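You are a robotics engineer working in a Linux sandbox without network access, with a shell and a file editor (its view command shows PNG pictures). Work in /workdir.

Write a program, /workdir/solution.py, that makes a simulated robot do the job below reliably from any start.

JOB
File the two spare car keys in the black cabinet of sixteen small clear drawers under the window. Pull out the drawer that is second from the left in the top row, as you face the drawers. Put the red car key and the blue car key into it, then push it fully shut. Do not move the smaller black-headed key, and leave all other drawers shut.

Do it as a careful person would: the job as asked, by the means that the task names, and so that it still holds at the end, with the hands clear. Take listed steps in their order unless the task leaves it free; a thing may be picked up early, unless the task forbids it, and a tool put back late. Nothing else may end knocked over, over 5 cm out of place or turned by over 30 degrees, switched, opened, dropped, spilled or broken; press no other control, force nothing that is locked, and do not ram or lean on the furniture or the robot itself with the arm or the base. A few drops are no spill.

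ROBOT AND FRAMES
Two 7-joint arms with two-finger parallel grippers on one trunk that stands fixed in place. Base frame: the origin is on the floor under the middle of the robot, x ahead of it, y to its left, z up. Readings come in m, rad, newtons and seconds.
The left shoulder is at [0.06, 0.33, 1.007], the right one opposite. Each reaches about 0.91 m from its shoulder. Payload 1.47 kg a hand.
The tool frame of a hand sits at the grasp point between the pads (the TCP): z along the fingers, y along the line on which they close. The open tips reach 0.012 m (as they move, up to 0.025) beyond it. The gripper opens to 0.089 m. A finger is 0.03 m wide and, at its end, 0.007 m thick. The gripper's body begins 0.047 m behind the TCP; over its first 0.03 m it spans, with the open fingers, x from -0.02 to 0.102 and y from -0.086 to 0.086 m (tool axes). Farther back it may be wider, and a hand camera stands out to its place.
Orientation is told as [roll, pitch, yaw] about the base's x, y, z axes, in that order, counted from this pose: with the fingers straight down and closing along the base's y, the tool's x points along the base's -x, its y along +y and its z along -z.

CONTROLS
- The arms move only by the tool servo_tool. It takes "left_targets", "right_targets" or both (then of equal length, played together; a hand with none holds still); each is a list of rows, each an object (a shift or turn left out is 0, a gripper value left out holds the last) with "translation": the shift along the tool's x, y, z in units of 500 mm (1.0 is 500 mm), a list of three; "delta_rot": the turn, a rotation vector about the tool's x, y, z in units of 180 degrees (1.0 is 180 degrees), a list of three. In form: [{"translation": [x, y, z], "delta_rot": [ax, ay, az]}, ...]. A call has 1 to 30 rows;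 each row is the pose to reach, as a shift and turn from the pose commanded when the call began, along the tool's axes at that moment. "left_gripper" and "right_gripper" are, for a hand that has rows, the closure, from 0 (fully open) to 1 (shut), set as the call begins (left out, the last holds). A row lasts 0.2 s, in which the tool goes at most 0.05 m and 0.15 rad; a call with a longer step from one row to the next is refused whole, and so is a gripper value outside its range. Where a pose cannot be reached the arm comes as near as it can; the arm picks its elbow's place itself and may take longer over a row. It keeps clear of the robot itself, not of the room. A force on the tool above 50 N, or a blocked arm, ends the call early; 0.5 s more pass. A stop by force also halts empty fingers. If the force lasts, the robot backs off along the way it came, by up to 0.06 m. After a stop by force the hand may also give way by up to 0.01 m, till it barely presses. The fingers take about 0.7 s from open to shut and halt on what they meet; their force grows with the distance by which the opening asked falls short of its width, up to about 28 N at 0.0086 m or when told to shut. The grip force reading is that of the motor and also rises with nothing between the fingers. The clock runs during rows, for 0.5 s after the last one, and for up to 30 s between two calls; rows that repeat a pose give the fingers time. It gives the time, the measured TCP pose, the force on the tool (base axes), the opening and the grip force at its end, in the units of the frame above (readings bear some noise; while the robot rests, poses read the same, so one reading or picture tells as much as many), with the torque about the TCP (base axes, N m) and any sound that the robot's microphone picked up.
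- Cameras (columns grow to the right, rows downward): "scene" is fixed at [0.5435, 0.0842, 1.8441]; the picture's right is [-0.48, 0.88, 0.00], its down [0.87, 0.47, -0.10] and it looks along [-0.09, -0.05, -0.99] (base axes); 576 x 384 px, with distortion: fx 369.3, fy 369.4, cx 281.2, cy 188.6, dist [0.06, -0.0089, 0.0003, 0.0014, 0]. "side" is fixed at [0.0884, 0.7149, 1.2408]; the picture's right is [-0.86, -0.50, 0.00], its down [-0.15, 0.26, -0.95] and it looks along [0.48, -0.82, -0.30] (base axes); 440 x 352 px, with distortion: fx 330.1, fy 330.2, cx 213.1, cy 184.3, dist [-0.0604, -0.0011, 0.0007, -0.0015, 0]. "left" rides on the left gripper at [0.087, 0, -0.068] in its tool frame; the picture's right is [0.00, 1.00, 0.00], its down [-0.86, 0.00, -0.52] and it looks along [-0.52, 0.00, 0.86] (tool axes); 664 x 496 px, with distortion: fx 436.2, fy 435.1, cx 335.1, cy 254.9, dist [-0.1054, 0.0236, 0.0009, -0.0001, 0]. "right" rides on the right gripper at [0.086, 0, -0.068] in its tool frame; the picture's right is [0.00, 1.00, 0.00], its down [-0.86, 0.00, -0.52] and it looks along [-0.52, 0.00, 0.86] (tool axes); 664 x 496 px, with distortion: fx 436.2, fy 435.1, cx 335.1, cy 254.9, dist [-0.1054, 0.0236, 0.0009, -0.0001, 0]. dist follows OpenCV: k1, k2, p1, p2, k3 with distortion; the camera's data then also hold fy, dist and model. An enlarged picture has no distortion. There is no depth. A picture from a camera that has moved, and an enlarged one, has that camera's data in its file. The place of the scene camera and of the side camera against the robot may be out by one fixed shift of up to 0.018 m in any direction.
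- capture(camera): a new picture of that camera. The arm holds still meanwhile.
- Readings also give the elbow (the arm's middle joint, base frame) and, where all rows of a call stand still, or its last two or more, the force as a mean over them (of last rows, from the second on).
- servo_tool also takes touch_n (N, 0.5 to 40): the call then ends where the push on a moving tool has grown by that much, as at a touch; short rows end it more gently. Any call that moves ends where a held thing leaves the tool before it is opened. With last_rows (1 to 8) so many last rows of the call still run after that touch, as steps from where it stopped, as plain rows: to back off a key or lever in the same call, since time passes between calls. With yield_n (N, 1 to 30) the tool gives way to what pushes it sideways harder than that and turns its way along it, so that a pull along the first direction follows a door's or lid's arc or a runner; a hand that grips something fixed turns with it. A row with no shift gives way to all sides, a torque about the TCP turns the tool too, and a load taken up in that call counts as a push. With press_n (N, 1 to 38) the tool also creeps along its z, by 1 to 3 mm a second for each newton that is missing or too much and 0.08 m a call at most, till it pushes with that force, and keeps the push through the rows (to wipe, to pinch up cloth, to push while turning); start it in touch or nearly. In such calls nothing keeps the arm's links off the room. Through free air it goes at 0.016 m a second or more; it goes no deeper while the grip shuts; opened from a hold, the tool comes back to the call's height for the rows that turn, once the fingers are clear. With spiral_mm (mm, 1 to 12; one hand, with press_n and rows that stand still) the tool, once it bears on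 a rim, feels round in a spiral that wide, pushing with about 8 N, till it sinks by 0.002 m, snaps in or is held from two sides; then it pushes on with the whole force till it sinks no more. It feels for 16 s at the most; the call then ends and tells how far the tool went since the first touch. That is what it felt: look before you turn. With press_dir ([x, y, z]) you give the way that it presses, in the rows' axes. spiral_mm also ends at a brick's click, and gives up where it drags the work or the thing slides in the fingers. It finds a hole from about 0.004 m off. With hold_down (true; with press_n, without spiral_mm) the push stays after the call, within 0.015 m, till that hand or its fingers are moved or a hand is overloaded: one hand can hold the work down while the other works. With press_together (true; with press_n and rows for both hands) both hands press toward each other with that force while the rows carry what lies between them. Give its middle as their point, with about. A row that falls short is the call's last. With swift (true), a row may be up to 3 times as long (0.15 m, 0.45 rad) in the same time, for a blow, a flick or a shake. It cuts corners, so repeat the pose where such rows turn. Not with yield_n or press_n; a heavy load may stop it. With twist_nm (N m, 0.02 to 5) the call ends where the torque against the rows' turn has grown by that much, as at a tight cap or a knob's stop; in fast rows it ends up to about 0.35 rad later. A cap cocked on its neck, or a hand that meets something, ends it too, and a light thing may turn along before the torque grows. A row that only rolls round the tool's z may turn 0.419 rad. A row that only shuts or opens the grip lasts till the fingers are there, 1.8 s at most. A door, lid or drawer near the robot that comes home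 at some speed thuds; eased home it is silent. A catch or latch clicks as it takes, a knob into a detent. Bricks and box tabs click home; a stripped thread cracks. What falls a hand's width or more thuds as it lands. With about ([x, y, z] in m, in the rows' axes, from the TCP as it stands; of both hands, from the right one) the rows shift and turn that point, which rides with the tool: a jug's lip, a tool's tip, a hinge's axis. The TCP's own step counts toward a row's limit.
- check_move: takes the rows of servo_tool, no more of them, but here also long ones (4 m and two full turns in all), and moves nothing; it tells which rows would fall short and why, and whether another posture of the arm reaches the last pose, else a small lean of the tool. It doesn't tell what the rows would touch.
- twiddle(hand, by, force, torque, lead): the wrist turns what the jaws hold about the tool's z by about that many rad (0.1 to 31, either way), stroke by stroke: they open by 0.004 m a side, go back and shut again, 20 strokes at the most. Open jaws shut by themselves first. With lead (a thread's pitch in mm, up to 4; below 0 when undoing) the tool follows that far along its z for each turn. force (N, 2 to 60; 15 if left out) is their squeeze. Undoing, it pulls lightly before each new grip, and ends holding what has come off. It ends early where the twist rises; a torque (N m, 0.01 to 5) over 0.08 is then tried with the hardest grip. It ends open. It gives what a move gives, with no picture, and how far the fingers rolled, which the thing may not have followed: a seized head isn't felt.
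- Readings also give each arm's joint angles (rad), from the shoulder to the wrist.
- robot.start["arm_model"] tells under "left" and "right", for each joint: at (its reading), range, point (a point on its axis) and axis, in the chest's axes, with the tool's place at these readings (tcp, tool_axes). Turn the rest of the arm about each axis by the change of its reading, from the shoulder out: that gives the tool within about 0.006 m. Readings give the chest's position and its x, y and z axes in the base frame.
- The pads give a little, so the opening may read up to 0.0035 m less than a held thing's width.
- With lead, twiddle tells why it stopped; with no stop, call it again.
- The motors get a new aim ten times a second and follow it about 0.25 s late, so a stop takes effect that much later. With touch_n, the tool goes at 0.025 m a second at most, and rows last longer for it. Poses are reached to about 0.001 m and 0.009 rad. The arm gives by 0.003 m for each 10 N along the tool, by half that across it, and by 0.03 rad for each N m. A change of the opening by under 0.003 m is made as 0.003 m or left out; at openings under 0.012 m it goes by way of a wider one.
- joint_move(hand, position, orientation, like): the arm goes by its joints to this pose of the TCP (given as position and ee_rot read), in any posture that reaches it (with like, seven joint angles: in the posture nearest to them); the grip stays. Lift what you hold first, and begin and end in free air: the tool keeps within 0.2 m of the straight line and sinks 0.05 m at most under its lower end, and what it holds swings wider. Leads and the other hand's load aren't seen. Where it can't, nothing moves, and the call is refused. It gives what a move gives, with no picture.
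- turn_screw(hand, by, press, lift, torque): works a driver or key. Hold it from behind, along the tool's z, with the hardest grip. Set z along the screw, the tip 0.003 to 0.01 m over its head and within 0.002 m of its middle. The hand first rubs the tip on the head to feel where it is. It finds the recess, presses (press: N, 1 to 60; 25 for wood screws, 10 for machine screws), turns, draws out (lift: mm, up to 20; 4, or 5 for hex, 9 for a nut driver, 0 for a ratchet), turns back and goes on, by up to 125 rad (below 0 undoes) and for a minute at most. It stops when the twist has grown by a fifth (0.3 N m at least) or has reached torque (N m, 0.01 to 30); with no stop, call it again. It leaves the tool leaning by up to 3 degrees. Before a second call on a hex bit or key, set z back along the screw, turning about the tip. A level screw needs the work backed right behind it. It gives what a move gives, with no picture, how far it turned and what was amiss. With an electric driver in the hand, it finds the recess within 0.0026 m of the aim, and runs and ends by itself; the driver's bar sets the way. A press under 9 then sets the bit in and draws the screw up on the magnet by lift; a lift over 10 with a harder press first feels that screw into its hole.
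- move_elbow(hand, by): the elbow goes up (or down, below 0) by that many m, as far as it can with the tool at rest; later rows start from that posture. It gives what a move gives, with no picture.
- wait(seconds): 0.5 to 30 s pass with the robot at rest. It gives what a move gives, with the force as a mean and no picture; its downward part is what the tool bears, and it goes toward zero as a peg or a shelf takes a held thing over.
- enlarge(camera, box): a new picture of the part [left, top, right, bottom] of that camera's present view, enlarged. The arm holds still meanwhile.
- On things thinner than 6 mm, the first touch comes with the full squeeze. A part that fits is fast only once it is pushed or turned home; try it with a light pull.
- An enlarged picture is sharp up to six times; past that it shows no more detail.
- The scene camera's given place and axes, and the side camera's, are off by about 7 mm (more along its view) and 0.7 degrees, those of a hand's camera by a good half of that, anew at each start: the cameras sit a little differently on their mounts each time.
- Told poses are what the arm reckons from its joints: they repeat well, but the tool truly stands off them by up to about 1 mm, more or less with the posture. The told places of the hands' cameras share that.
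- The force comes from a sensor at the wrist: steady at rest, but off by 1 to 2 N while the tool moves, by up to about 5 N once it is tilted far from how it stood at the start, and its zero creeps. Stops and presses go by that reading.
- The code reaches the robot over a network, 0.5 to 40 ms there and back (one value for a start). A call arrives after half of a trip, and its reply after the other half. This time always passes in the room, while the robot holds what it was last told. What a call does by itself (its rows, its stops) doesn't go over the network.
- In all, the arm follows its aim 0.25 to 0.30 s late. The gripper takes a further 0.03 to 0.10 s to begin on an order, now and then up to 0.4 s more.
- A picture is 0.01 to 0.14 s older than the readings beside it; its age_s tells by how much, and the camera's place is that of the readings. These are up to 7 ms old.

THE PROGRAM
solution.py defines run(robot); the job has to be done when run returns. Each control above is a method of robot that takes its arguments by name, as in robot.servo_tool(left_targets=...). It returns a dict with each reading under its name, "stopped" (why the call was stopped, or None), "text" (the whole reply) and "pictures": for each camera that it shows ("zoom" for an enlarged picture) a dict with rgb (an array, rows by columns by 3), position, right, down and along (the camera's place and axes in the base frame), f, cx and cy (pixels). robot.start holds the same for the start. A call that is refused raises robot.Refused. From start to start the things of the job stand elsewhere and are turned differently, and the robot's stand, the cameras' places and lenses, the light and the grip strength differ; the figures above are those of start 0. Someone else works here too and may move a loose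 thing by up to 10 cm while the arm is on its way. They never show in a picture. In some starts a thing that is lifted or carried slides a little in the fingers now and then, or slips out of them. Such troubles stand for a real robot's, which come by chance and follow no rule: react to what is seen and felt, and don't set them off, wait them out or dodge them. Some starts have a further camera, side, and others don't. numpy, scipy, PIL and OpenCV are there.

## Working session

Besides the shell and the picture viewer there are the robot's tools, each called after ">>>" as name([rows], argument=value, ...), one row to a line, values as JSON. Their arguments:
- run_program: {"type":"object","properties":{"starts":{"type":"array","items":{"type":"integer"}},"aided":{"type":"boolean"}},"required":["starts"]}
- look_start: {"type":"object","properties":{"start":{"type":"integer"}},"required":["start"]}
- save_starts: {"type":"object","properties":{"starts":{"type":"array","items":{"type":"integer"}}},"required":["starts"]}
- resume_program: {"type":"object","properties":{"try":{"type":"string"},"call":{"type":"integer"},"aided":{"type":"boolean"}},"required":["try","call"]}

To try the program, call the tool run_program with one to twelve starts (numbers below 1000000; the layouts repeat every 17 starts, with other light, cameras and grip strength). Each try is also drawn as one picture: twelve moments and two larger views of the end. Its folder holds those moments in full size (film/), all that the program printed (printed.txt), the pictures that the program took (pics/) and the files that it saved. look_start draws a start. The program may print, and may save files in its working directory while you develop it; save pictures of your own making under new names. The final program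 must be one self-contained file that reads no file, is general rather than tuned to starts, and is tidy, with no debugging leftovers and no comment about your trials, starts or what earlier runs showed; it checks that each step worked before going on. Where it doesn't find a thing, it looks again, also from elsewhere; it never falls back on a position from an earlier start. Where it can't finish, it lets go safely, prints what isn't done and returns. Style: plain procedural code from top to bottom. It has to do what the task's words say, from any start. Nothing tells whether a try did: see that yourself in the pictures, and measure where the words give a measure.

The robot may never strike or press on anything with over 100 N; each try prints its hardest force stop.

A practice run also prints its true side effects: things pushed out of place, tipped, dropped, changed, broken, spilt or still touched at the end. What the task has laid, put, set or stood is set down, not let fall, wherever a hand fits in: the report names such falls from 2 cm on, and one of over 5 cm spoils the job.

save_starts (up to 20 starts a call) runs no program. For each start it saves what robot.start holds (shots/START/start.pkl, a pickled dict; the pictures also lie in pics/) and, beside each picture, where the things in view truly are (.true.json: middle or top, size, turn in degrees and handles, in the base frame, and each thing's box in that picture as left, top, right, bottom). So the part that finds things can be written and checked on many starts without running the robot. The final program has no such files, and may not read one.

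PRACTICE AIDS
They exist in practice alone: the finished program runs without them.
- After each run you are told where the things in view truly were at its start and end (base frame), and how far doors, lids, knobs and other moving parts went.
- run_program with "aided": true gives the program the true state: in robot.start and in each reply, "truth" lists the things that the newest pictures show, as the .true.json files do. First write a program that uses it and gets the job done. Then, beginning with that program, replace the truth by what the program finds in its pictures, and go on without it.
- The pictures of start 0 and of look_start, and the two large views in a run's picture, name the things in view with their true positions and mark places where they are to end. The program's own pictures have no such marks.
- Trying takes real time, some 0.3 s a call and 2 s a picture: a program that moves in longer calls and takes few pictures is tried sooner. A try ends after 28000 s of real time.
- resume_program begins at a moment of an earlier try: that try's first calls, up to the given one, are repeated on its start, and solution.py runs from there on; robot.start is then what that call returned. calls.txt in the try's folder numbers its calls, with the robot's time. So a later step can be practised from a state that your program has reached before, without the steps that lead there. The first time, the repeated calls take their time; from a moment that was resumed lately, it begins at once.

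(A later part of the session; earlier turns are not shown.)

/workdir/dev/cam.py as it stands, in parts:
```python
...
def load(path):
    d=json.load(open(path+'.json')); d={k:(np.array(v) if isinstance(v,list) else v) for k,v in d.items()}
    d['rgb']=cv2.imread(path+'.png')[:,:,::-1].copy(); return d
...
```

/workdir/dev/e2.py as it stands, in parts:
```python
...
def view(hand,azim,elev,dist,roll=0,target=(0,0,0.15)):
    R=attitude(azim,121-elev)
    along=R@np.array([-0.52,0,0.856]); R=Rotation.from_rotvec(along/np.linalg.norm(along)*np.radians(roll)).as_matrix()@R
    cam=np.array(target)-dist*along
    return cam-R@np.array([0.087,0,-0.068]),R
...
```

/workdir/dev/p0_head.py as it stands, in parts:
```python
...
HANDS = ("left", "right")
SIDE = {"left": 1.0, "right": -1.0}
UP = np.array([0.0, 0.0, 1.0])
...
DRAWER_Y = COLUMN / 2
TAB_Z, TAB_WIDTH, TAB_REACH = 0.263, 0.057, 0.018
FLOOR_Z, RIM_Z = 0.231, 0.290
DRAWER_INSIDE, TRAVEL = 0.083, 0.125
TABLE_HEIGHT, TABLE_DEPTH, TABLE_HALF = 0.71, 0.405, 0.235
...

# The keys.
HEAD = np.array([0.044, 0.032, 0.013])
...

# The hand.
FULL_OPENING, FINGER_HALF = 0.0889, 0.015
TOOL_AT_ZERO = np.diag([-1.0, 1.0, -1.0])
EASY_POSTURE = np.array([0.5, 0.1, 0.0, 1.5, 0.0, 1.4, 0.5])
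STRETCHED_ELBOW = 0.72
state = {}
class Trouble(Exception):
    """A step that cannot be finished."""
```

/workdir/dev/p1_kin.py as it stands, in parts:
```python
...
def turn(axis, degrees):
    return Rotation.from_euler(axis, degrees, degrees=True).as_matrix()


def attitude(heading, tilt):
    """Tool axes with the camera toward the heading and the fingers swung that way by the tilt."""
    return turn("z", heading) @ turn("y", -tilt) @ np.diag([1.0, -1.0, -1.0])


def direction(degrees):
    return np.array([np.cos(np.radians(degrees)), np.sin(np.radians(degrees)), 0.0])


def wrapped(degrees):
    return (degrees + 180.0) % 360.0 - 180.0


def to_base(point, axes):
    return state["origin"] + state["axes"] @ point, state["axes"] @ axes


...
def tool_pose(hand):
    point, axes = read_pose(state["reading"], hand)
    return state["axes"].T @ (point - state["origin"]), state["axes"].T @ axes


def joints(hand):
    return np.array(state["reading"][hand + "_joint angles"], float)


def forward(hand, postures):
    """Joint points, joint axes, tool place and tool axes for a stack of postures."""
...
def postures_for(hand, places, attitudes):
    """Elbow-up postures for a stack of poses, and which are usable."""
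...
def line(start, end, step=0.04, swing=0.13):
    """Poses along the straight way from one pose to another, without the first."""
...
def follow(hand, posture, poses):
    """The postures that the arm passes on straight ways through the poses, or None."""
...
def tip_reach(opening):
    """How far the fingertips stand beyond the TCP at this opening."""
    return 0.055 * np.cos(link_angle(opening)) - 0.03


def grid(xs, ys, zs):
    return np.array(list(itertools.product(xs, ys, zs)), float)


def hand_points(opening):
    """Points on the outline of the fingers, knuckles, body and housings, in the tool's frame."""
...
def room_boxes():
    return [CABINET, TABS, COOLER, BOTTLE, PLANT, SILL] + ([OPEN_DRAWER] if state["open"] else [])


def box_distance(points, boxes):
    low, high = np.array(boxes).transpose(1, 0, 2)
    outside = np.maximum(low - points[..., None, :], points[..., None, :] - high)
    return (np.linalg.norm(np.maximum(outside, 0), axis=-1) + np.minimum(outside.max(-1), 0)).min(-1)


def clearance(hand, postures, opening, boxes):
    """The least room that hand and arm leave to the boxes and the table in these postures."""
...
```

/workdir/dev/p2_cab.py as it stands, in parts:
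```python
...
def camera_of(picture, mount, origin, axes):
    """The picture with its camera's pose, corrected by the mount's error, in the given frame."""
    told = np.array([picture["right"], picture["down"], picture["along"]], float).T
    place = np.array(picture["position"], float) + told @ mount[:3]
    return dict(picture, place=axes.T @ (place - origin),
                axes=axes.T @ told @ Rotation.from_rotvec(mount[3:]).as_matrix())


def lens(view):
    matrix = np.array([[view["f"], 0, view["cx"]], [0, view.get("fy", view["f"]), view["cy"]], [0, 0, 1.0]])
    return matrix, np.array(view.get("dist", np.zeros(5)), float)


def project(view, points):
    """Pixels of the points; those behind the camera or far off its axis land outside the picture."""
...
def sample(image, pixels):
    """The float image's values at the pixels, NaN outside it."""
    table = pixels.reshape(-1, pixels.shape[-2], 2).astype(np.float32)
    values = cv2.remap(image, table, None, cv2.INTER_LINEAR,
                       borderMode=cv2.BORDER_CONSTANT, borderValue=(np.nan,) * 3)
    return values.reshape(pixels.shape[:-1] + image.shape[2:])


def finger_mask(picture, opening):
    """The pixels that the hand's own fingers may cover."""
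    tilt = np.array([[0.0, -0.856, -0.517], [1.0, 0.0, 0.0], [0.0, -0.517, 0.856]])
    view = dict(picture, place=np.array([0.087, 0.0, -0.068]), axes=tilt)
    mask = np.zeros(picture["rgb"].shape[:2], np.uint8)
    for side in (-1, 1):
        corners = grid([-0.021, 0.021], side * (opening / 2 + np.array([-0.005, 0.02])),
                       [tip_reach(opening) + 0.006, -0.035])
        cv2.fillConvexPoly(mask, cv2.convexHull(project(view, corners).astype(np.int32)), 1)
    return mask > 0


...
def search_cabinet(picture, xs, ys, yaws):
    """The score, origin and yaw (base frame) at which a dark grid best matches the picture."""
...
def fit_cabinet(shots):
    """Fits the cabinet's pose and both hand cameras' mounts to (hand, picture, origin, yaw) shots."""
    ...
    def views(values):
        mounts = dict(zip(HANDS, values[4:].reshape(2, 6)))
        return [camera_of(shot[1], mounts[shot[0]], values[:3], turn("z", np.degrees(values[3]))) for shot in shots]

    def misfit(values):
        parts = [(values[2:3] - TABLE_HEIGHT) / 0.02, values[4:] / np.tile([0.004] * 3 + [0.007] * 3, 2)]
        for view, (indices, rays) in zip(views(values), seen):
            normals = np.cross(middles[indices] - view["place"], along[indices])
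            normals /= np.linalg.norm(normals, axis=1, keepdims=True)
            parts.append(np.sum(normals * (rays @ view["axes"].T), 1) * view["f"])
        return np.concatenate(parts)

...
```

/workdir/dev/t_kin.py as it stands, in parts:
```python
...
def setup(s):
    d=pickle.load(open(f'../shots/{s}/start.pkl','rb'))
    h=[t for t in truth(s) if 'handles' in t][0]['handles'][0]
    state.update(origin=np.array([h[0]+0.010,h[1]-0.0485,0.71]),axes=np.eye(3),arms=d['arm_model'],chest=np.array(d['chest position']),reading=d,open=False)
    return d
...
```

```bash
cd /workdir/dev; sed -i 's/^DIVIDER_DEPTH, SHELF_DEPTH, SHELF_Z = .*/DIVIDER_DEPTH, SHELF_DEPTH, SHELF_Z = 0.0045, 0.001, 0.0035/; s/^COLUMN, ROW = .*/COLUMN, ROW = 0.0972, 0.0732/' p0_head.py
sed -i 's|(values\[2:3\] - TABLE_HEIGHT) / 0.02, values\[4:\] / np.tile(\[0.004\] \* 3 + \[0.007\] \* 3, 2)\]|(values[2:3] - TABLE_HEIGHT) / 0.002, values[4:] / np.tile([0.004] * 2 + [0.007] * 4, 2)]|' p2_cab.py
cat > p3_keys.py <<'E'


# ---------------------------------------------------------------- seeing the keys

def tint(rgb, colour):
    """How strongly each pixel shows the colour, from about 0 to 1."""
    red, green, blue = cv2.GaussianBlur(rgb.astype(np.float32), (0, 0), 0.6).transpose(2, 0, 1)
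    if colour == "red":
        return (red - green - np.abs(green - blue)) / (red + 20.0)
    return (blue - 0.6 * red - 0.4 * green) / (blue + 15.0)


def outlines(view, colour, hidden):
    """The rims of the patches of this colour: sight slopes, and which of them border on hidden pixels."""
    strength = np.where(hidden, -1.0, tint(view["rgb"], colour))
    labels, count = ndimage.label(ndimage.binary_opening(strength > 0.36, iterations=2))
    areas = ndimage.sum(labels > 0, labels, np.arange(1, count + 1))
    blind = ndimage.binary_dilation(hidden, iterations=2, border_value=1)
    found = []
    for label in 1 + np.argsort(-areas)[:5]:
        core = labels == label
        level = 0.62 * np.median(strength[core])
        patch = (strength > level) & ndimage.binary_dilation(core, iterations=4)
        rims, _ = cv2.findContours(patch.astype(np.uint8), cv2.RETR_EXTERNAL, cv2.CHAIN_APPROX_NONE)
        if rims:
            rim = max(rims, key=cv2.contourArea)
            slopes = cv2.undistortPoints(rim.astype(np.float64), *lens(view))[:, 0]
            found.append((slopes, blind[rim[:, 0, 1], rim[:, 0, 0]]))
    return found


def fit_head(view, outline, pose_of, guesses):
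    """Fits a car key's head to an outline; gives the best values for pose_of and the misfit in metres."""
    slopes, blind = outline
    ways = np.array([direction(angle)[:2] for angle in range(0, 360, 10)])
    extents = slopes @ ways.T
    clear = ~blind[extents.argmax(0)]
    if clear.sum() < 14:
        return guesses[0], np.inf
    ways, extents = ways[clear], extents.max(0)[clear]
    corners = grid([-1, 1], [-1, 1], [-1, 1]) * (HEAD / 2 - HEAD_ROUNDING)

    def misfit(values):
        centre, axes = pose_of(values)
        local = (centre + corners @ axes.T - view["place"]) @ view["axes"]
        depth = np.maximum(local[:, 2:], 0.01)
        return (((local[:, :2] @ ways.T + HEAD_ROUNDING) / depth).max(0) - extents) * depth.mean()

    fits = [optimize.least_squares(misfit, guess, loss="soft_l1", f_scale=0.001, x_scale="jac", max_nfev=30)
            for guess in guesses]
    best = min(fits, key=lambda fit: fit.cost)
    return best.x, np.sqrt(np.mean(best.fun ** 2))


def ground_point(view, slope, height):
    ray = view["axes"] @ np.append(slope, 1.0)
    return view["place"] + ray * (height - view["place"][2]) / min(ray[2], -1e-3)


def blade_contrast(view, centre, axes, start, length):
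    """How far a narrow strip along the axes' x stands out from both its flanks, or NaN if out of sight."""
    points = grid(np.linspace(start + 0.004, start + length - 0.003, 8), [-0.0095, -0.002, 0.0, 0.002, 0.0095], [0.0])
    colours = np.log(sample(view["colours"], project(view, centre + points @ axes.T)).reshape(8, 5, 3) + 10.0)
    steps = colours[:, 1:4].mean(1, keepdims=True) - colours[:, [0, 4]]
    contrast = (0.5 * np.abs(steps.mean(2)) + np.abs(steps[..., 2] - steps[..., 0])).min(1)
    return np.nanmean(contrast) if np.isfinite(contrast).sum() >= 3 else np.nan


def find_small_key(view):
    """The black key's head and the yaw of its blade, or None."""
    step = 0.001
    xs, ys = np.arange(-TABLE_DEPTH, -0.002, step), np.arange(-TABLE_HALF, TABLE_HALF, step)
    plane = np.stack(np.broadcast_arrays(xs[:, None], ys, SMALL_TOP), -1)
    colours = sample(view["colours"], project(view, plane))
    shade = colours.max(2)
    if np.isfinite(shade).sum() < 2000:
        return None
    filled = np.where(np.isfinite(shade), shade, np.nanmedian(shade)).astype(np.uint8)
    dark = (filled < 0.55 * cv2.medianBlur(filled, 91)) & ~(colours[..., 2] > 1.5 * colours[..., 0] + 12)
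    dark = cv2.morphologyEx(dark.astype(np.uint8), cv2.MORPH_OPEN, cv2.getStructuringElement(cv2.MORPH_ELLIPSE, (13, 13)))
    squares = [cv2.minAreaRect(rim) for rim in cv2.findContours(dark, cv2.RETR_EXTERNAL, cv2.CHAIN_APPROX_NONE)[0]]
    squares = [(np.abs(np.array(size) * step - SMALL_HEAD).max(), middle) for middle, size, _ in squares]
    if not squares or min(squares)[0] > 0.007:
        return None
    column, row = min(squares)[1]
    centre = np.array([xs[0] + row * step, ys[0] + column * step, SMALL_TOP / 2])
    yaws = np.arange(0, 360, 5)
    contrasts = [blade_contrast(view, centre, turn("z", yaw), SMALL_HEAD / 2, SMALL_LENGTH - SMALL_HEAD) for yaw in yaws]
    return {"centre": centre, "yaw": float(yaws[np.nan_to_num(contrasts).argmax()])}


def find_car_key(view, colour, small_key, height=0.0):
    """The head of the car key that lies at this height and the yaw of its blade, or None."""
    def lying(values):
        return np.array([values[0], values[1], height + HEAD[2] / 2]), turn("z", values[2])

    fits = []
    for outline in outlines(view, colour, view["hidden"]):
        spot = ground_point(view, outline[0].mean(0), height + HEAD[2] / 2)
        if -TABLE_DEPTH - 0.02 < spot[0] < 0.2 and -0.72 < spot[1] < TABLE_HALF + 0.02:
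            fits.append(fit_head(view, outline, lying, [[spot[0], spot[1], yaw] for yaw in (0, 60, 120)]))
    if not fits or min(misfit for _, misfit in fits) > 0.0035:
        return None
    values, misfit = min(fits, key=lambda fit: fit[1])
    centre = lying(values)[0]
    ends = []
    for yaw in values[2] + np.array([0.0, 180.0]):
        contrasts = [blade_contrast(view, centre, turn("z", yaw + d), HEAD[0] / 2, BLADE_LENGTH) for d in (-4, 0, 4)]
        contrast = np.nan_to_num(contrasts, nan=0.06).max()
        middle = centre + direction(yaw) * (HEAD[0] + BLADE_LENGTH) / 2
        if small_key is not None and key_distance(middle[None], small_key, SMALL_PARTS)[0] < 0.005:
            contrast = 0.06
        ends.append((contrast, yaw))
    return {"centre": centre, "yaw": wrapped(max(ends)[1]), "misfit": misfit, "ends": [e[0] for e in ends]}


def key_distance(points, key, parts):
    """The points' distances from the head and blade of a lying key."""
    return box_distance((points - key["centre"]) @ turn("z", key["yaw"]), parts)


def prepared(view, opening):
    """The view with the fingers masked out."""
    hidden = finger_mask(view, opening)
    colours = view["rgb"].astype(np.float32)
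    colours[hidden] = np.nan
    return dict(view, hidden=hidden, colours=colours)
E
python3 - <<'E'
s=open('/workdir/dev/p0_head.py').read()
a=s.index("# The keys."); b=s.index("# The hand.")
s=s[:a]+'''# The keys; their parts are boxes about the middle of the head, with x along the blade.
HEAD, HEAD_ROUNDING, BLADE_LENGTH = np.array([0.044, 0.032, 0.013]), 0.004, 0.036
CAR_PARTS = ((-HEAD / 2, HEAD / 2), ((0.022, -0.004, -0.0015), (0.058, 0.004, 0.0015)))
SMALL_HEAD, SMALL_LENGTH, SMALL_TOP = 0.025, 0.05, 0.005
SMALL_PARTS = (((-0.014, -0.014, -0.01), (0.014, 0.014, 0.0025)), ((0.0, -0.005, -0.01), (0.038, 0.005, 0.001)))

'''+s[b:]
open('/workdir/dev/p0_head.py','w').write(s)
E
cat > t_keys.py <<'E'
exec(open('t_kin.py').read().split("if __name__")[0]); exec(open('p2_cab.py').read()); exec(open('p3_keys.py').read())
import glob,sys
np.set_printoptions(precision=1)
for f in sorted(glob.glob('../runs/00[34]_*/views.pkl')):
    d=pickle.load(open(f,'rb')); o=d['origin']; shots=[]
    for hand,name,pic,_ in d['views']:
        if name=='top': continue
        sc,p,yaw=search_cabinet(pic,o[0]+np.arange(-0.03,0.031,0.003),(o[1]-0.03,o[1]+0.03),np.arange(-3,3.1,1.5))
        shots.append((hand,pic,p,yaw))
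    org,ax,m,ag=fit_cabinet(shots)
    print(f[8:20],(org-o)*1000,round(np.degrees(np.arctan2(ax[1,0],ax[0,0])),2))
    keys=[t for t in d['truth'] if t['name']=='car key']
    small=[t for l in d['seen'] for t in l or [] if t['name']=='cupboard key']
    for hand,name,pic,_ in d['views']:
        if name!='top': continue
        t0=time.time(); v=prepared(camera_of(pic,m[hand],org,ax),FULL_OPENING); sk=find_small_key(v); out=[]
        if sk and small: out+=['small',(org+ax@sk['centre']+0.0125*direction(sk['yaw'])-small[0]['centre'])[:2]*1000,sk['yaw']]
        else: out+=['small',sk and sk['yaw']]
        for c in ('red','blue'):
            k=find_car_key(v,c,sk)
            if k is None: out+=[c,None]; continue
            p=org+ax@k['centre']+0.018*direction(k['yaw']); t=min(keys,key=lambda t:np.linalg.norm(p-t['centre']))
            out+=[c,(p-t['centre'])[:2]*1000,round(wrapped(k['yaw']-t['yaw']),1),round(k['misfit']*1000,1),np.round(np.sort(k['ends'])*100)]
        print('    ',hand,*out,round(time.time()-t0,1))
E
python3 t_keys.py
```

```text
003_start4/v [ 0.9 -0.3  0.1] -0.22
     left small [ 0.1 -0.2] 180.0 red [ 1.  -0.9] -0.8 1.0 [ 2. 45.] blue [ 0.7 -1.2] 3.2 1.9 [ 6. 47.] 0.1
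     right small [-1.4 -0.7] 180.0 red [ 1.1 -1.3] -0.7 1.1 [ 2. 46.] blue [ 0.9 -0.8] 1.3 1.8 [ 6. 41.] 0.1
004_start11/ [-0.4 -0.  -0.4] -0.02
     left small [-1.8  1. ] 180.0 red None blue [0.2 2.5] -3.8 1.9 [ 2. 32.] 0.1
     right small [-1.8  1. ] 180.0 red None blue [0.3 1.6] -0.1 1.5 [ 2. 33.] 0.1
004_start13/ [-0.2 -0.7 -0.9] -0.07
     left small [-0.1 -0.5] 180.0 red [1.9 0.3] -1.3 0.9 [ 3. 61.] blue [2.2 0. ] 1.1 1.8 [ 3. 71.] 0.1
     right small [-1.6  0. ] 180.0 red [0. 0.] -1.1 1.1 [ 3. 62.] blue [-0.2  1.2] 3.7 1.9 [ 2. 73.] 0.1
004_start16/ [ 0.8 -1.2 -0.4] -0.23
     left small [-2.3 -0.1] 180.0 red [1.2 0.3] -0.1 1.0 [ 2. 35.] blue [ 2.1 -1.1] 0.5 1.4 [19. 46.] 0.1
     right small [-1.3 -0.6] 180.0 red [ 0.9 -0.3] 1.4 1.0 [ 4. 33.] blue [ 1.5 -1.5] 0.4 1.6 [17. 47.] 0.1
004_start3/v [ 0.3  1.1 -1.2] 0.17
     left small [-0.8  1.2] 180.0 red [0.5 2.2] -1.0 0.9 [15. 36.] blue [ 1.9 -1. ] -0.7 0.7 [18. 20.] 0.1
     right small [-0.8  1.7] 180.0 red [-0.1  2.7] -1.1 1.1 [15. 36.] blue [ 1.7 -1.6] -0.4 0.6 [17. 21.] 0.1
004_start5/v [ 0.   0.  -1.4] 0.0
     left small [-0.5  0. ] 180.0 red [-0.5  0.6] -1.1 0.8 [ 9. 75.] blue [0.9 0.7] 2.3 1.8 [ 3. 90.] 0.1
     right small [-0.5  0. ] 180.0 red [-1.2  0.3] -0.7 1.0 [ 7. 69.] blue [0.4 0.4] 0.8 1.5 [ 2. 96.] 0.1
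004_start8/v [ 0.  -0.2 -0.6] -0.07
     left small [ 0.6 -0. ] 180.0 red None blue [ 1.8 -0.6] -1.3 1.5 [ 1. 68.] 0.1
     right small [-0.4 -1. ] 180.0 red None blue [ 0.5 -0.4] -0.3 2.1 [ 4. 72.] 0.1
```

```bash
cd /workdir/dev; python3 - <<'E'
s=open('p3_keys.py').read()
s=s.replace('''        level = 0.62 * np.median(strength[core])
        patch = (strength > level) & ndimage.binary_dilation(core, iterations=4)
''','''        near = ndimage.binary_dilation(core, iterations=5)
        around = near & ~ndimage.binary_dilation(core, iterations=3) & ~hidden
        level = (np.median(strength[core]) + np.percentile(strength[around], 70)) / 2 if around.any() else 0.36
        patch = (strength > level) & near
''')
s=s.replace("steps = colours[:, 1:4].mean(1, keepdims=True) - colours[:, [0, 4]]","steps = np.median(colours[:, 1:4], 1, keepdims=True) - colours[:, [0, 4]]")
open('p3_keys.py','w').write(s)
E
python3 t_keys.py | grep right
cat > p4_move.py <<'E'


# ---------------------------------------------------------------- moving and looking

def command(name, **arguments):
    state["reading"] = getattr(state["robot"], name)(**arguments)
    return state["reading"]["stopped"]


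def opening_of(hand):
    return state["reading"][hand + "_grip_width"]


def glide(hand, poses, step=0.04, settle=0, **options):
    """Moves the tool straight through the poses; gives the reason if it was stopped."""
    ahead = [pose for leg in zip([tool_pose(hand)] + poses, poses) for pose in line(*leg, step)]
    ahead += ahead[-1:] * settle
    while ahead:
        place, axes = tool_pose(hand)
        rows = [{"translation": (axes.T @ (point - place) / 0.5).tolist(),
                 "delta_rot": (Rotation.from_matrix(axes.T @ goal).as_rotvec() / np.pi).tolist()}
                for point, goal in ahead[:30]]
        stopped = command("servo_tool", **{hand + "_targets": rows}, **options)
        if stopped:
            return stopped
        ahead = ahead[30:]
    return None


def shift(hand, offset, **options):
    place, axes = tool_pose(hand)
    return glide(hand, [(place + offset, axes)], **options)


def set_opening(hand, opening):
    closure = float(np.clip(1.0 - opening / FULL_OPENING, 0.0, 1.0))
    command("servo_tool", **{hand + "_targets": [{"translation": [0.0, 0.0, 0.0]}] * 2, hand + "_gripper": closure})


def swing_is_clear(hand, start, end):
    postures = np.linspace(start, end, 25)
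    boxes = room_boxes()
    needed = min(0.03, clearance(hand, postures[[0, -1]], FULL_OPENING, boxes) - 0.003)
    return clearance(hand, postures, FULL_OPENING, boxes) > needed and forward(hand, postures)[2][:, 2].min() > 0.04


def swing(hand, posture):
    """Goes to the posture by the joints; tells whether the arm got there."""
    _, _, tool, tool_axes = forward(hand, posture[None])
    place, axes = to_base(tool[0], tool_axes[0])
    try:
        stopped = command("joint_move", hand=hand, position=place.tolist(), like=posture.tolist(),
                          orientation=Rotation.from_matrix(axes @ TOOL_AT_ZERO).as_euler("xyz").tolist())
    except state["robot"].Refused:
        return False
    return not stopped


def rest_posture(hand, x, y, z, tilt):
    """The posture for a pose beside the robot, given in the base frame with y outward."""
    place = state["axes"].T @ (np.array([x, SIDE[hand] * y, z]) - state["origin"])
    return postures_for(hand, [place], [state["axes"].T @ attitude(0, tilt)])[0][0]


def travel(hand, posture):
    """Takes the empty hand to the posture, by way of raised ones where the direct swing is not clear."""
    stations = [rest_posture(hand, 0.36, 0.16, 1.12, 20), rest_posture(hand, 0.3, 0.2, 1.25, 10),
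                rest_posture(hand, 0.4, 0.1, 0.98, 30)]
    routes = [[]] + [[station] for station in stations] + [list(pair) for pair in itertools.permutations(stations, 2)]
    for route in routes:
        stops = route + [posture]
        if all(swing_is_clear(hand, *leg) for leg in zip([joints(hand)] + stops, stops)):
            if all(swing(hand, stop) for stop in stops):
                return True
    return False


def park(hand):
    if state["parked"][hand]:
        return
    if not travel(hand, rest_posture(hand, 0.25, 0.42, 1.2, 0)):
        raise Trouble("the %s arm finds no clear way to its side" % hand)
    state["parked"][hand] = True


def reach(hand, pose, posture=None):
    """Brings the empty hand to the pose with the other arm out of the way; tells whether it got there."""
    if posture is None:
        postures, usable = postures_for(hand, [pose[0]], [pose[1]])
        if not usable[0] or clearance(hand, postures, FULL_OPENING, room_boxes()) < 0.015:
            return False
        posture = postures[0]
    park(HANDS[1 - HANDS.index(hand)])
    state["parked"][hand] = False
    return travel(hand, posture)


def take_picture(hand):
    command("wait", seconds=0.5)
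    return state["robot"].capture(camera=hand)["pictures"][hand]


def look(hand):
    view = camera_of(take_picture(hand), state["mounts"][hand], state["origin"], state["axes"])
    return prepared(view, opening_of(hand))


def viewpoint(target, heading, dip, distance):
    """The tool pose whose camera looks at the target from this distance, dipped below level."""
    axes = attitude(heading, 121 - dip)
    return np.array(target) - axes @ (CAMERA_PLACE + distance * CAMERA_AXES[:, 2]), axes


def locate_cabinet():
    """Finds the cabinet in the hands' pictures, then fits it and both cameras from close by."""
    pictures = [state["robot"].start["pictures"][hand] for hand in HANDS]
    wide = np.arange(0.5, 1.05, 0.006), (-0.4, 0.4), np.arange(-15, 16, 3)
    for lateral in (0.12, 0.0, 0.25):
        score, origin, yaw = max((search_cabinet(picture, *wide) for picture in pictures), key=lambda hit: hit[0])
        if score > 0.35:
            state.update(origin=origin, axes=turn("z", yaw))
            if fit_from_close_by():
                return
        pictures = []
        for hand in HANDS:
            park(HANDS[1 - HANDS.index(hand)])
            state["parked"][hand] = False
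            if travel(hand, rest_posture(hand, 0.38, lateral, 1.18, 60)):
                pictures.append(take_picture(hand))
        if not pictures:
            break
    raise Trouble("the cabinet was not found")


def fit_from_close_by():
    shots = []
    for hand in HANDS:
        pictures = []
        for heading, dip in ((25, 52), (12, 56), (0, 50), (-25, 56)):
            if (heading != 12 or not pictures) and reach(hand, viewpoint((0, 0, 0.11), SIDE[hand] * heading, dip, 0.43)):
                pictures.append(take_picture(hand))
        if len(pictures) < 2:
            return False
        x, y, _ = state["origin"]
        yaw = np.degrees(np.arctan2(state["axes"][1, 0], state["axes"][0, 0]))
        near = x + np.arange(-0.036, 0.037, 0.003), (y - 0.14, y + 0.14), yaw + np.arange(-4.5, 4.6, 1.5)
        hits = [search_cabinet(picture, *near) for picture in pictures]
        _, origin, yaw = max(hits, key=lambda hit: hit[0])
        state.update(origin=origin, axes=turn("z", yaw))
        first = state["robot"].start["pictures"][hand]
        pictures.append(first)
        hits.append(search_cabinet(first, near[0], origin[1] + np.array([-0.03, 0.03]), near[2]))
        shots += [(hand, picture, *hit[1:]) for picture, hit in zip(pictures, hits)
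                  if hit[0] > 0.3 and np.linalg.norm(hit[1] - origin) < 0.04]
    if min(sum(shot[0] == hand for shot in shots) for hand in HANDS) < 2:
        return False
    origin, axes, mounts, agreeing = fit_cabinet(shots)
    if agreeing > 0.55:
        state.update(origin=origin, axes=axes, mounts=mounts)
    return agreeing > 0.55


def note_keys(view):
    """Records the keys that lie on the table in this view; gives the car keys' colours."""
    state["small"] = find_small_key(view) or state["small"]
    found = {colour: find_car_key(view, colour, state["small"]) for colour in COLOURS if colour not in state["filed"]}
    state["keys"].update({colour: key for colour, key in found.items() if key})
    return [colour for colour, key in found.items() if key]


def seek(colour):
    """Looks over the table from one place after another until the key is seen."""
    sights = (((-0.27, 0.0, 0), 0, 88, 0.5), ((-0.31, 0.13, 0), 0, 90, 0.42), ((-0.31, -0.13, 0), 0, 90, 0.42),
              ((-0.1, 0.0, 0), 0, 55, 0.36), ((-0.1, 0.13, 0), 0, 70, 0.42), ((-0.1, -0.13, 0), 0, 70, 0.42),
              ((-0.28, -0.42, 0), 0, 88, 0.5), ((-0.2, 0.0, 0), 0, 80, 0.6))
    state["keys"].pop(colour, None)
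    for sight in sights:
        for hand in sorted(HANDS, key=lambda hand: state["parked"][hand]):
            if reach(hand, viewpoint(*sight)):
                set_opening(hand, FULL_OPENING)
                if colour in note_keys(look(hand)):
                    return True
                break
    return False
E
cat > p5_plan.py <<'E'


# ---------------------------------------------------------------- planning a grasp

def pose_by_corner(corner, axes, opening, edge):
    """The tool pose that puts the fingertips' edge on the camera's side (1) or the other (-1) at a point."""
    return corner - axes @ [edge * FINGER_HALF, 0.0, tip_reach(opening)], axes


def raised(pose, height):
    return pose[0] + height * UP, pose[1]


def hovering(pose):
    return pose[0] + 0.025 * UP - 0.07 * pose[1][:, 2], pose[1]


def make_grasp(key, offset, tilt, height, spare):
    """A grasp of the head by its sides (offset 0 or 180) or by its ends beside the blade (90 or 270)."""
    heading = wrapped(key["yaw"] + offset)
    by_ends = offset % 180 != 0
    width = HEAD[0] if by_ends else HEAD[1]
    behind = 0.013 if by_ends else FINGER_HALF * max(0.0, 1.0 - tilt / 40.0)
    corner = key["centre"] * [1, 1, 0] - behind * direction(heading) + height * UP
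    pose = pose_by_corner(corner, attitude(heading, tilt), width, -1)
    in_hand = (pose[1].T @ (key["centre"] - pose[0]), pose[1].T @ turn("z", key["yaw"]))
    return {"recipe": (offset, tilt, height, spare), "pose": pose, "heading": heading, "tilt": tilt,
            "width": width, "opening": width + spare, "in_hand": in_hand}


def key_outline(in_hand):
    """Corner points of a held car key in the tool's frame."""
    corners = np.vstack([grid(*np.array(part).T) for part in CAR_PARTS])
    return in_hand[0] + corners @ in_hand[1].T


def neighbour_gap(grasp, colour):
    """The room that the fingers leave to the other keys while they come down and close."""
    points = np.vstack([hand_points(opening) for opening in np.linspace(grasp["width"], grasp["opening"], 4)])
    points = grasp["pose"][0] + points @ grasp["pose"][1].T
    gaps = [key_distance(points, key, CAR_PARTS).min() - 0.002 for name, key in state["keys"].items() if name != colour]
    if state["small"]:
        gaps.append(key_distance(points, state["small"], SMALL_PARTS).min())
    return min(gaps + [1.0])


def grasp_choices(key, colour, offsets, tilts, best_tilt):
    """The grasps that fit between the other keys and the furniture, the best first."""
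    choices = []
    for offset, tilt, height, spare in itertools.product(offsets, tilts, (0.0025, 0.0065), (0.024, 0.014)):
        by_ends = offset % 180 != 0
        if abs(wrapped(key["yaw"] + offset)) > 125 or (by_ends and (tilt < 45 or height > 0.003)):
            continue
        grasp = make_grasp(key, offset, tilt, height, spare)
        gap = neighbour_gap(grasp, colour)
        room = box_distance(grasp["pose"][0] + hand_points(grasp["opening"]) @ grasp["pose"][1].T, room_boxes()).min()
        if gap > 0.001 and room > 0.005:
            cost = (abs(tilt - best_tilt) / 15 + abs(grasp["heading"]) / 90 + 3 * by_ends + 300 * height - 30 * spare
                    + 1500 * max(0.0, 0.005 - gap) + 300 * max(0.0, 0.02 - room))
            choices.append((cost, grasp))
    return [grasp for _, grasp in sorted(choices, key=lambda choice: choice[0])]


def path_is_clear(hand, posture, poses, grasp, margin):
    """Follows the poses with the key held; gives the last posture, or None if the way is not open."""
    passed = follow(hand, posture, poses)
    if passed is None or clearance(hand, passed, grasp["opening"], room_boxes()) < margin:
        return None
    _, _, tools, tool_axes = forward(hand, passed)
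    carried = tools[:, None] + key_outline(grasp["in_hand"]) @ tool_axes.transpose(0, 2, 1)
    lifted = carried[carried[..., 2].min(1) > 0.02]
    return passed[-1] if not lifted.size or box_distance(lifted, room_boxes()).min() > 0.003 else None


def lift_path(grasp):
    place, axes = grasp["pose"]
    return [(place + [-0.004, 0.0, 0.016], axes), hovering(grasp["pose"])]


def approach_posture(hand, grasp):
    """The posture from which this hand can go down to the grasp and lift the key, or None."""
    hover = hovering(grasp["pose"])
    postures, usable = postures_for(hand, [hover[0]], [hover[1]])
    if not usable[0] or clearance(hand, postures, FULL_OPENING, room_boxes()) < 0.012:
        return None
    poses = [raised(grasp["pose"], 0.018), grasp["pose"]] + lift_path(grasp)
    return postures[0] if path_is_clear(hand, postures[0], poses, grasp, 0.005) is not None else None


def over_drawer(in_hand, tilt):
    """The pose that holds the key just above the rim, in the middle of the drawer's opening."""
    axes = attitude(0, tilt)
    load = np.vstack([key_outline(in_hand), grid([-FINGER_HALF, FINGER_HALF], [0], [tip_reach(HEAD[1])])]) @ axes.T
    x = -state["pulled"] / 2 - (load[:, 0].min() + load[:, 0].max()) / 2
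    return np.array([x, state["drawer_y"], RIM_Z + 0.016 - load[:, 2].min()]), axes


def carry_path(start, in_hand, tilt):
    """From above the table back out from under the drawer, up in front of it and over its rim."""
    goal, axes = over_drawer(in_hand, tilt)
    ahead = (np.vstack([key_outline(in_hand), hand_points(HEAD[1])]) @ axes.T)[:, 0].max()
    x = -TRAVEL - TAB_REACH - 0.025 - ahead
    low = max(start[0][2], 0.1)
    return [(np.array([min(x, start[0][0]), start[0][1], low]), start[1]),
            (np.array([x, goal[1], low + 0.02]), axes), (np.array([x, goal[1], goal[2]]), axes), (goal, axes)]


def plan_filing(key, colour):
    """A grasp with which the filing hand takes the key straight into the open drawer, or None."""
    hand, tilt = state["filer"], state["filing_tilt"]
    was_open, state["open"] = state["open"], True
    try:
        for grasp in grasp_choices(key, colour, (0, 180), [tilt + d for d in (-8, 0, 8, 15)], tilt + 2)[:12]:
            posture = approach_posture(hand, grasp) if abs(grasp["heading"]) < 100 else None
            if posture is not None:
                poses = carry_path(hovering(grasp["pose"]), grasp["in_hand"], tilt)
                if path_is_clear(hand, posture, poses, grasp, 0.012) is not None:
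                    return dict(grasp, hand=hand, posture=posture)
        return None
    finally:
        state["open"] = was_open


def free_spots(colour):
    """Places on the table, well away from its edges, the drawer and the other keys, the best first."""
    spots = grid([-0.23, -0.27, -0.31], np.linspace(-0.14, 0.14, 9), [HEAD[2] / 2])
    others = [(key, CAR_PARTS) for name, key in state["keys"].items() if name != colour]
    others += [(state["small"], SMALL_PARTS)] if state["small"] else []
    gaps = np.min([key_distance(spots, *other) for other in others] + [np.ones(len(spots))], 0)
    cost = np.linalg.norm(spots - [-0.26, DRAWER_Y, 0.0], axis=1) + 3 * np.maximum(0.0, 0.11 - gaps)
    return [spots[index] for index in np.argsort(cost) if gaps[index] > 0.07]


def set_down_pose(in_hand, target):
    axes = turn("z", target["yaw"]) @ in_hand[1].T
    return target["centre"] - axes @ in_hand[0], axes


def plan_move(key, colour):
    """A grasp and a free spot from which the key can then be filed, or None."""
    targets = [{"centre": spot, "yaw": yaw} for spot in free_spots(colour)[:4] for yaw in (0, -25, 25, -50, 50)]
    targets = list(itertools.islice((target for target in targets if plan_filing(target, colour)), 8))
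    hands = sorted(HANDS, key=lambda hand: hand != state["filer"])
    for grasp in grasp_choices(key, colour, (0, 90, 180, 270), (0, 10, 20, 30, 38, 45, 50, 55), 20):
        for hand in hands:
            posture = approach_posture(hand, grasp)
            if posture is None:
                continue
            ways = [dict(target, yaw=target["yaw"] + flip) for target in targets for flip in (0, 180)]
            for target in sorted(ways, key=lambda way: abs(wrapped(way["yaw"] + grasp["recipe"][0])) // 45):
                pose = set_down_pose(grasp["in_hand"], target)
                if abs(wrapped(target["yaw"] + grasp["recipe"][0])) < 100 and \
                        path_is_clear(hand, posture, move_path(grasp, pose) + [pose], grasp, 0.01) is not None:
                    return dict(grasp, hand=hand, posture=posture, target=target)
    return None


def move_path(grasp, pose):
    """From above the grasp away from the cabinet and over to just above the pose."""
    start = hovering(grasp["pose"])
    back = np.array([min(start[0][0], -0.17 - state["open"] * 0.08), start[0][1], start[0][2]])
    return [(back, start[1]), raised(pose, 0.05), raised(pose, 0.012)]


def choose_filer():
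    """Picks the hand that reaches into the open drawer most upright, and its tilt."""
    for tilt in range(12, 52, 3):
        places = [[-0.035, DRAWER_Y, RIM_Z + 0.05]]
        fits = [(postures_for(hand, places, [attitude(0, tilt)]), hand) for hand in HANDS]
        bends = [(postures[0, 3], hand) for (postures, usable), hand in fits if usable[0]]
        if bends and max(bends)[0] > STRETCHED_ELBOW + 0.08:
            state.update(filer=max(bends)[1], filing_tilt=tilt)
            return
    raise Trouble("the drawer is out of reach")
E
python3 - <<'E'
s=open('/workdir/dev/p0_head.py').read()
s=s.replace('SIDE = {','COLOURS = ("red", "blue")\nSIDE = {')
s=s.replace("TOOL_AT_ZERO =","CAMERA_PLACE = np.array([0.087, 0.0, -0.068])\nCAMERA_AXES = np.array([[0.0, -0.856, -0.517], [1.0, 0.0, 0.0], [0.0, -0.517, 0.856]])\nTOOL_AT_ZERO =")
open('/workdir/dev/p0_head.py','w').write(s)
s=open('/workdir/dev/p2_cab.py').read()
s=s.replace('''    tilt = np.array([[0.0, -0.856, -0.517], [1.0, 0.0, 0.0], [0.0, -0.517, 0.856]])
    view = dict(picture, place=np.array([0.087, 0.0, -0.068]), axes=tilt)
''','''    view = dict(picture, place=CAMERA_PLACE, axes=CAMERA_AXES)
''')
open('/workdir/dev/p2_cab.py','w').write(s)
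E
cat > t_plan.py <<'E'
exec(open('t_kin.py').read().split("if __name__")[0])
for f in ('p2_cab','p3_keys','p4_move','p5_plan'): exec(open(f+'.py').read())
def setup2(s):
    d=setup(s); o=state['origin']; state.update(keys={},small=None,pulled=TRAVEL,drawer_y=DRAWER_Y,filed=[])
    ks=[t for t in json.load(open(f'../shots/{s}/pics/000_right.true.json'))['things'] if t['name']=='car key']
    for c,t in zip(COLOURS,ks):
        state['keys'][c]={'centre':np.array(t['centre'])-o-0.018*direction(t['yaw']),'yaw':t['yaw']}; state['keys'][c]['centre'][2]=0.0065
    sc,p,yaw=search_cabinet(d['pictures']['right'],o[0]+np.arange(-0.03,0.031,0.003),(o[1]-0.03,o[1]+0.03),[0])
    state['small']=find_small_key(prepared(camera_of(d['pictures']['right'],np.zeros(6),p,np.eye(3)),FULL_OPENING))
    choose_filer()
if __name__=='__main__':
  for s in range(17):
    setup2(s); print(s,state['filer'],state['filing_tilt'],state['small'] and (state['small']['centre'][:2],state['small']['yaw']))
    for c in COLOURS:
        t0=time.time(); k=state['keys'][c]; g=plan_filing(k,c); kind='file'
        if not g: g=plan_move(k,c); kind='MOVE'
        print('    ',c,k['centre'][:2],k['yaw'],kind,g and (g['hand'],g['recipe'],round(g['heading']),g.get('target') and (g['target']['centre'][:2],g['target']['yaw'])),round(time.time()-t0,1))
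        if g and 'target' in g: state['keys'][c]=g['target']
E
python3 t_plan.py
```

```text
     right small [-1.4 -0.7] 180.0 red [ 1.2 -1.2] -0.1 0.8 [ 2. 46.] blue [0.7 0. ] -1.0 0.7 [24. 46.] 0.1
     right small [-1.8  2.1] 175.0 red None blue [0.2 1.5] 0.3 0.6 [ 2. 33.] 0.1
     right small [-1.6 -1.1] 185.0 red [-0.1 -0. ] -1.6 0.7 [ 3. 62.] blue [0.4 0. ] 0.2 0.8 [ 2. 77.] 0.1
     right small [-1.3 -0.6] 180.0 red [ 1.1 -0.5] 1.9 0.7 [ 4. 34.] blue [ 1.5 -1.5] 0.8 1.0 [14. 47.] 0.1
     right small [-0.8  1.7] 180.0 red [-0.2  2.6] -0.9 0.7 [18. 37.] blue [ 1.9 -1.9] -1.0 0.4 [12. 22.] 0.1
     right small [-0.5  0. ] 180.0 red [-1.1  0.1] -0.4 0.5 [ 4. 72.] blue [0.3 0.2] 0.6 0.7 [ 2. 97.] 0.1
     right small [-0.4 -1. ] 180.0 red None blue [ 0.4 -0.2] 0.6 1.0 [ 4. 74.] 0.1
0 left 12 (array([-0.15,  0.04]), 180.0)
     red [-0.38  0.12] -60.0 file ('left', (0, 12, 0.0025, 0.024), -60, None) 0.1
     blue [-0.22 -0.02] -151.0 file ('left', (180, 20, 0.0025, 0.024), 29, None) 0.1
1 left 18 (array([-0.09,  0.04]), 180.0)
     red [-0.24  0.01] -33.0 file ('left', (0, 18, 0.0025, 0.024), -33, None) 0.1
     blue [-0.06 -0.08] 108.0 MOVE ('left', (270, 45, 0.0025, 0.024), 18, (array([-0.31,  0.14]), 130)) 0.7
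2 left 30 (array([-0.05, -0.06]), 180.0)
     red [-0.08 -0.1 ] -9.0 file ('left', (0, 38, 0.0025, 0.014), -9, None) 0.1
     blue [-0.29 -0.14] -46.0 file ('left', (0, 30, 0.0025, 0.024), -46, None) 0.1
3 left 24 (array([-0.11,  0.04]), 180.0)
     red [-0.15  0.09] 114.0 MOVE ('left', (180, 20, 0.0025, 0.024), -66, (array([-0.27,  0.04]), 180)) 0.8
     blue [-0.18 -0.22] 8.0 file ('left', (0, 24, 0.0025, 0.024), 8, None) 0.1
4 left 18 (array([-0.16,  0.04]), 180.0)
     red [-0.23 -0.07] -67.0 file ('left', (0, 18, 0.0025, 0.024), -67, None) 0.1
     blue [-0.23  0.03] -174.0 file ('left', (180, 18, 0.0025, 0.024), 6, None) 0.1
5 right 12 (array([-0.23,  0.04]), 175.0)
     red [-0.13  0.18] -146.0 file ('right', (180, 12, 0.0025, 0.024), 34, None) 0.1
     blue [-0.18 -0.07] 5.0 file ('right', (0, 12, 0.0025, 0.024), 5, None) 0.1
6 left 12 (array([-0.04,  0.01]), 180.0)
     red [-0.1   0.02] -83.0 MOVE ('left', (90, 45, 0.0025, 0.024), 7, (array([-0.27,  0.04]), -50)) 0.8
     blue [-0.17 -0.18] 121.0 file ('left', (180, 12, 0.0025, 0.024), -59, None) 0.1
7 left 12 (array([-0.17,  0.04]), 175.0)
     red [-0.06  0.2 ] -137.0 MOVE ('left', (180, 38, 0.0025, 0.014), 43, (array([-0.31,  0.07]), 180)) 0.7
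     blue [-0.23 -0.14] 139.0 file ('left', (180, 12, 0.0025, 0.024), -41, None) 0.1
8 left 18 (array([-0.2 ,  0.04]), 175.0)
     red [-0.33  0.19] 95.0 file ('left', (180, 18, 0.0025, 0.024), -85, None) 0.1
     blue [-0.12 -0.16] 10.0 file ('left', (0, 18, 0.0025, 0.024), 10, None) 0.1
9 left 18 (array([-0.12,  0.04]), 180.0)
     red [-0.14  0.15] -171.0 file ('left', (180, 26, 0.0025, 0.024), 9, None) 0.1
     blue [-0.17 -0.06] 172.0 file ('left', (180, 18, 0.0025, 0.024), -8, None) 0.1
10 left 30 (array([-0.2 ,  0.04]), 180.0)
     red [-0.19 -0.06] 54.0 file ('left', (0, 22, 0.0025, 0.024), 54, None) 0.1
     blue [-0.08  0.02] -10.0 MOVE ('left', (0, 38, 0.0025, 0.024), -10, (array([-0.31,  0.14]), 0)) 0.8
11 left 36 (array([-0.08,  0.04]), 180.0)
     red [-0.34  0.19] 169.0 file ('left', (180, 44, 0.0025, 0.024), -11, None) 0.1
     blue [-0.18  0.01] -165.0 file ('left', (180, 36, 0.0025, 0.024), 15, None) 0.1
12 left 12 (array([-0.2 ,  0.04]), 180.0)
     red [-0.18 -0.03] 174.0 file ('left', (180, 12, 0.0025, 0.024), -6, None) 0.1
     blue [-0.06 -0.1 ] -23.0 MOVE None 1.1
13 right 33 (array([-0.18,  0.04]), 180.0)
     red [-0.05  0.18] 101.0 MOVE ('right', (270, 45, 0.0025, 0.024), 11, (array([-0.31,  0.11]), 130)) 0.7
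     blue [-0.11  0.05] 35.0 MOVE ('right', (0, 20, 0.0025, 0.024), 35, (array([-0.31, -0.04]), 0)) 0.7
14 left 30 (array([-0.18,  0.04]), 180.0)
     red [-0.27  0.12] -44.0 file ('left', (0, 30, 0.0025, 0.024), -44, None) 0.1
     blue [-0.33 -0.13] 164.0 file ('left', (180, 30, 0.0025, 0.024), -16, None) 0.1
15 left 36 (array([-0.04, -0.02]), 175.0)
     red [-0.16  0.08] 55.0 file ('left', (0, 44, 0.0025, 0.024), 55, None) 0.1
     blue [-0.31 -0.22] 86.0 file ('left', (180, 36, 0.0025, 0.024), -94, None) 0.1
16 left 24 (array([-0.04, -0.05]), 180.0)
     red [-0.2   0.21] 170.0 file ('left', (180, 24, 0.0025, 0.024), -10, None) 0.1
     blue [-0.18 -0.21] 48.0 MOVE ('right', (0, 20, 0.0025, 0.024), 48, (array([-0.27,  0.04]), 0)) 0.8
```

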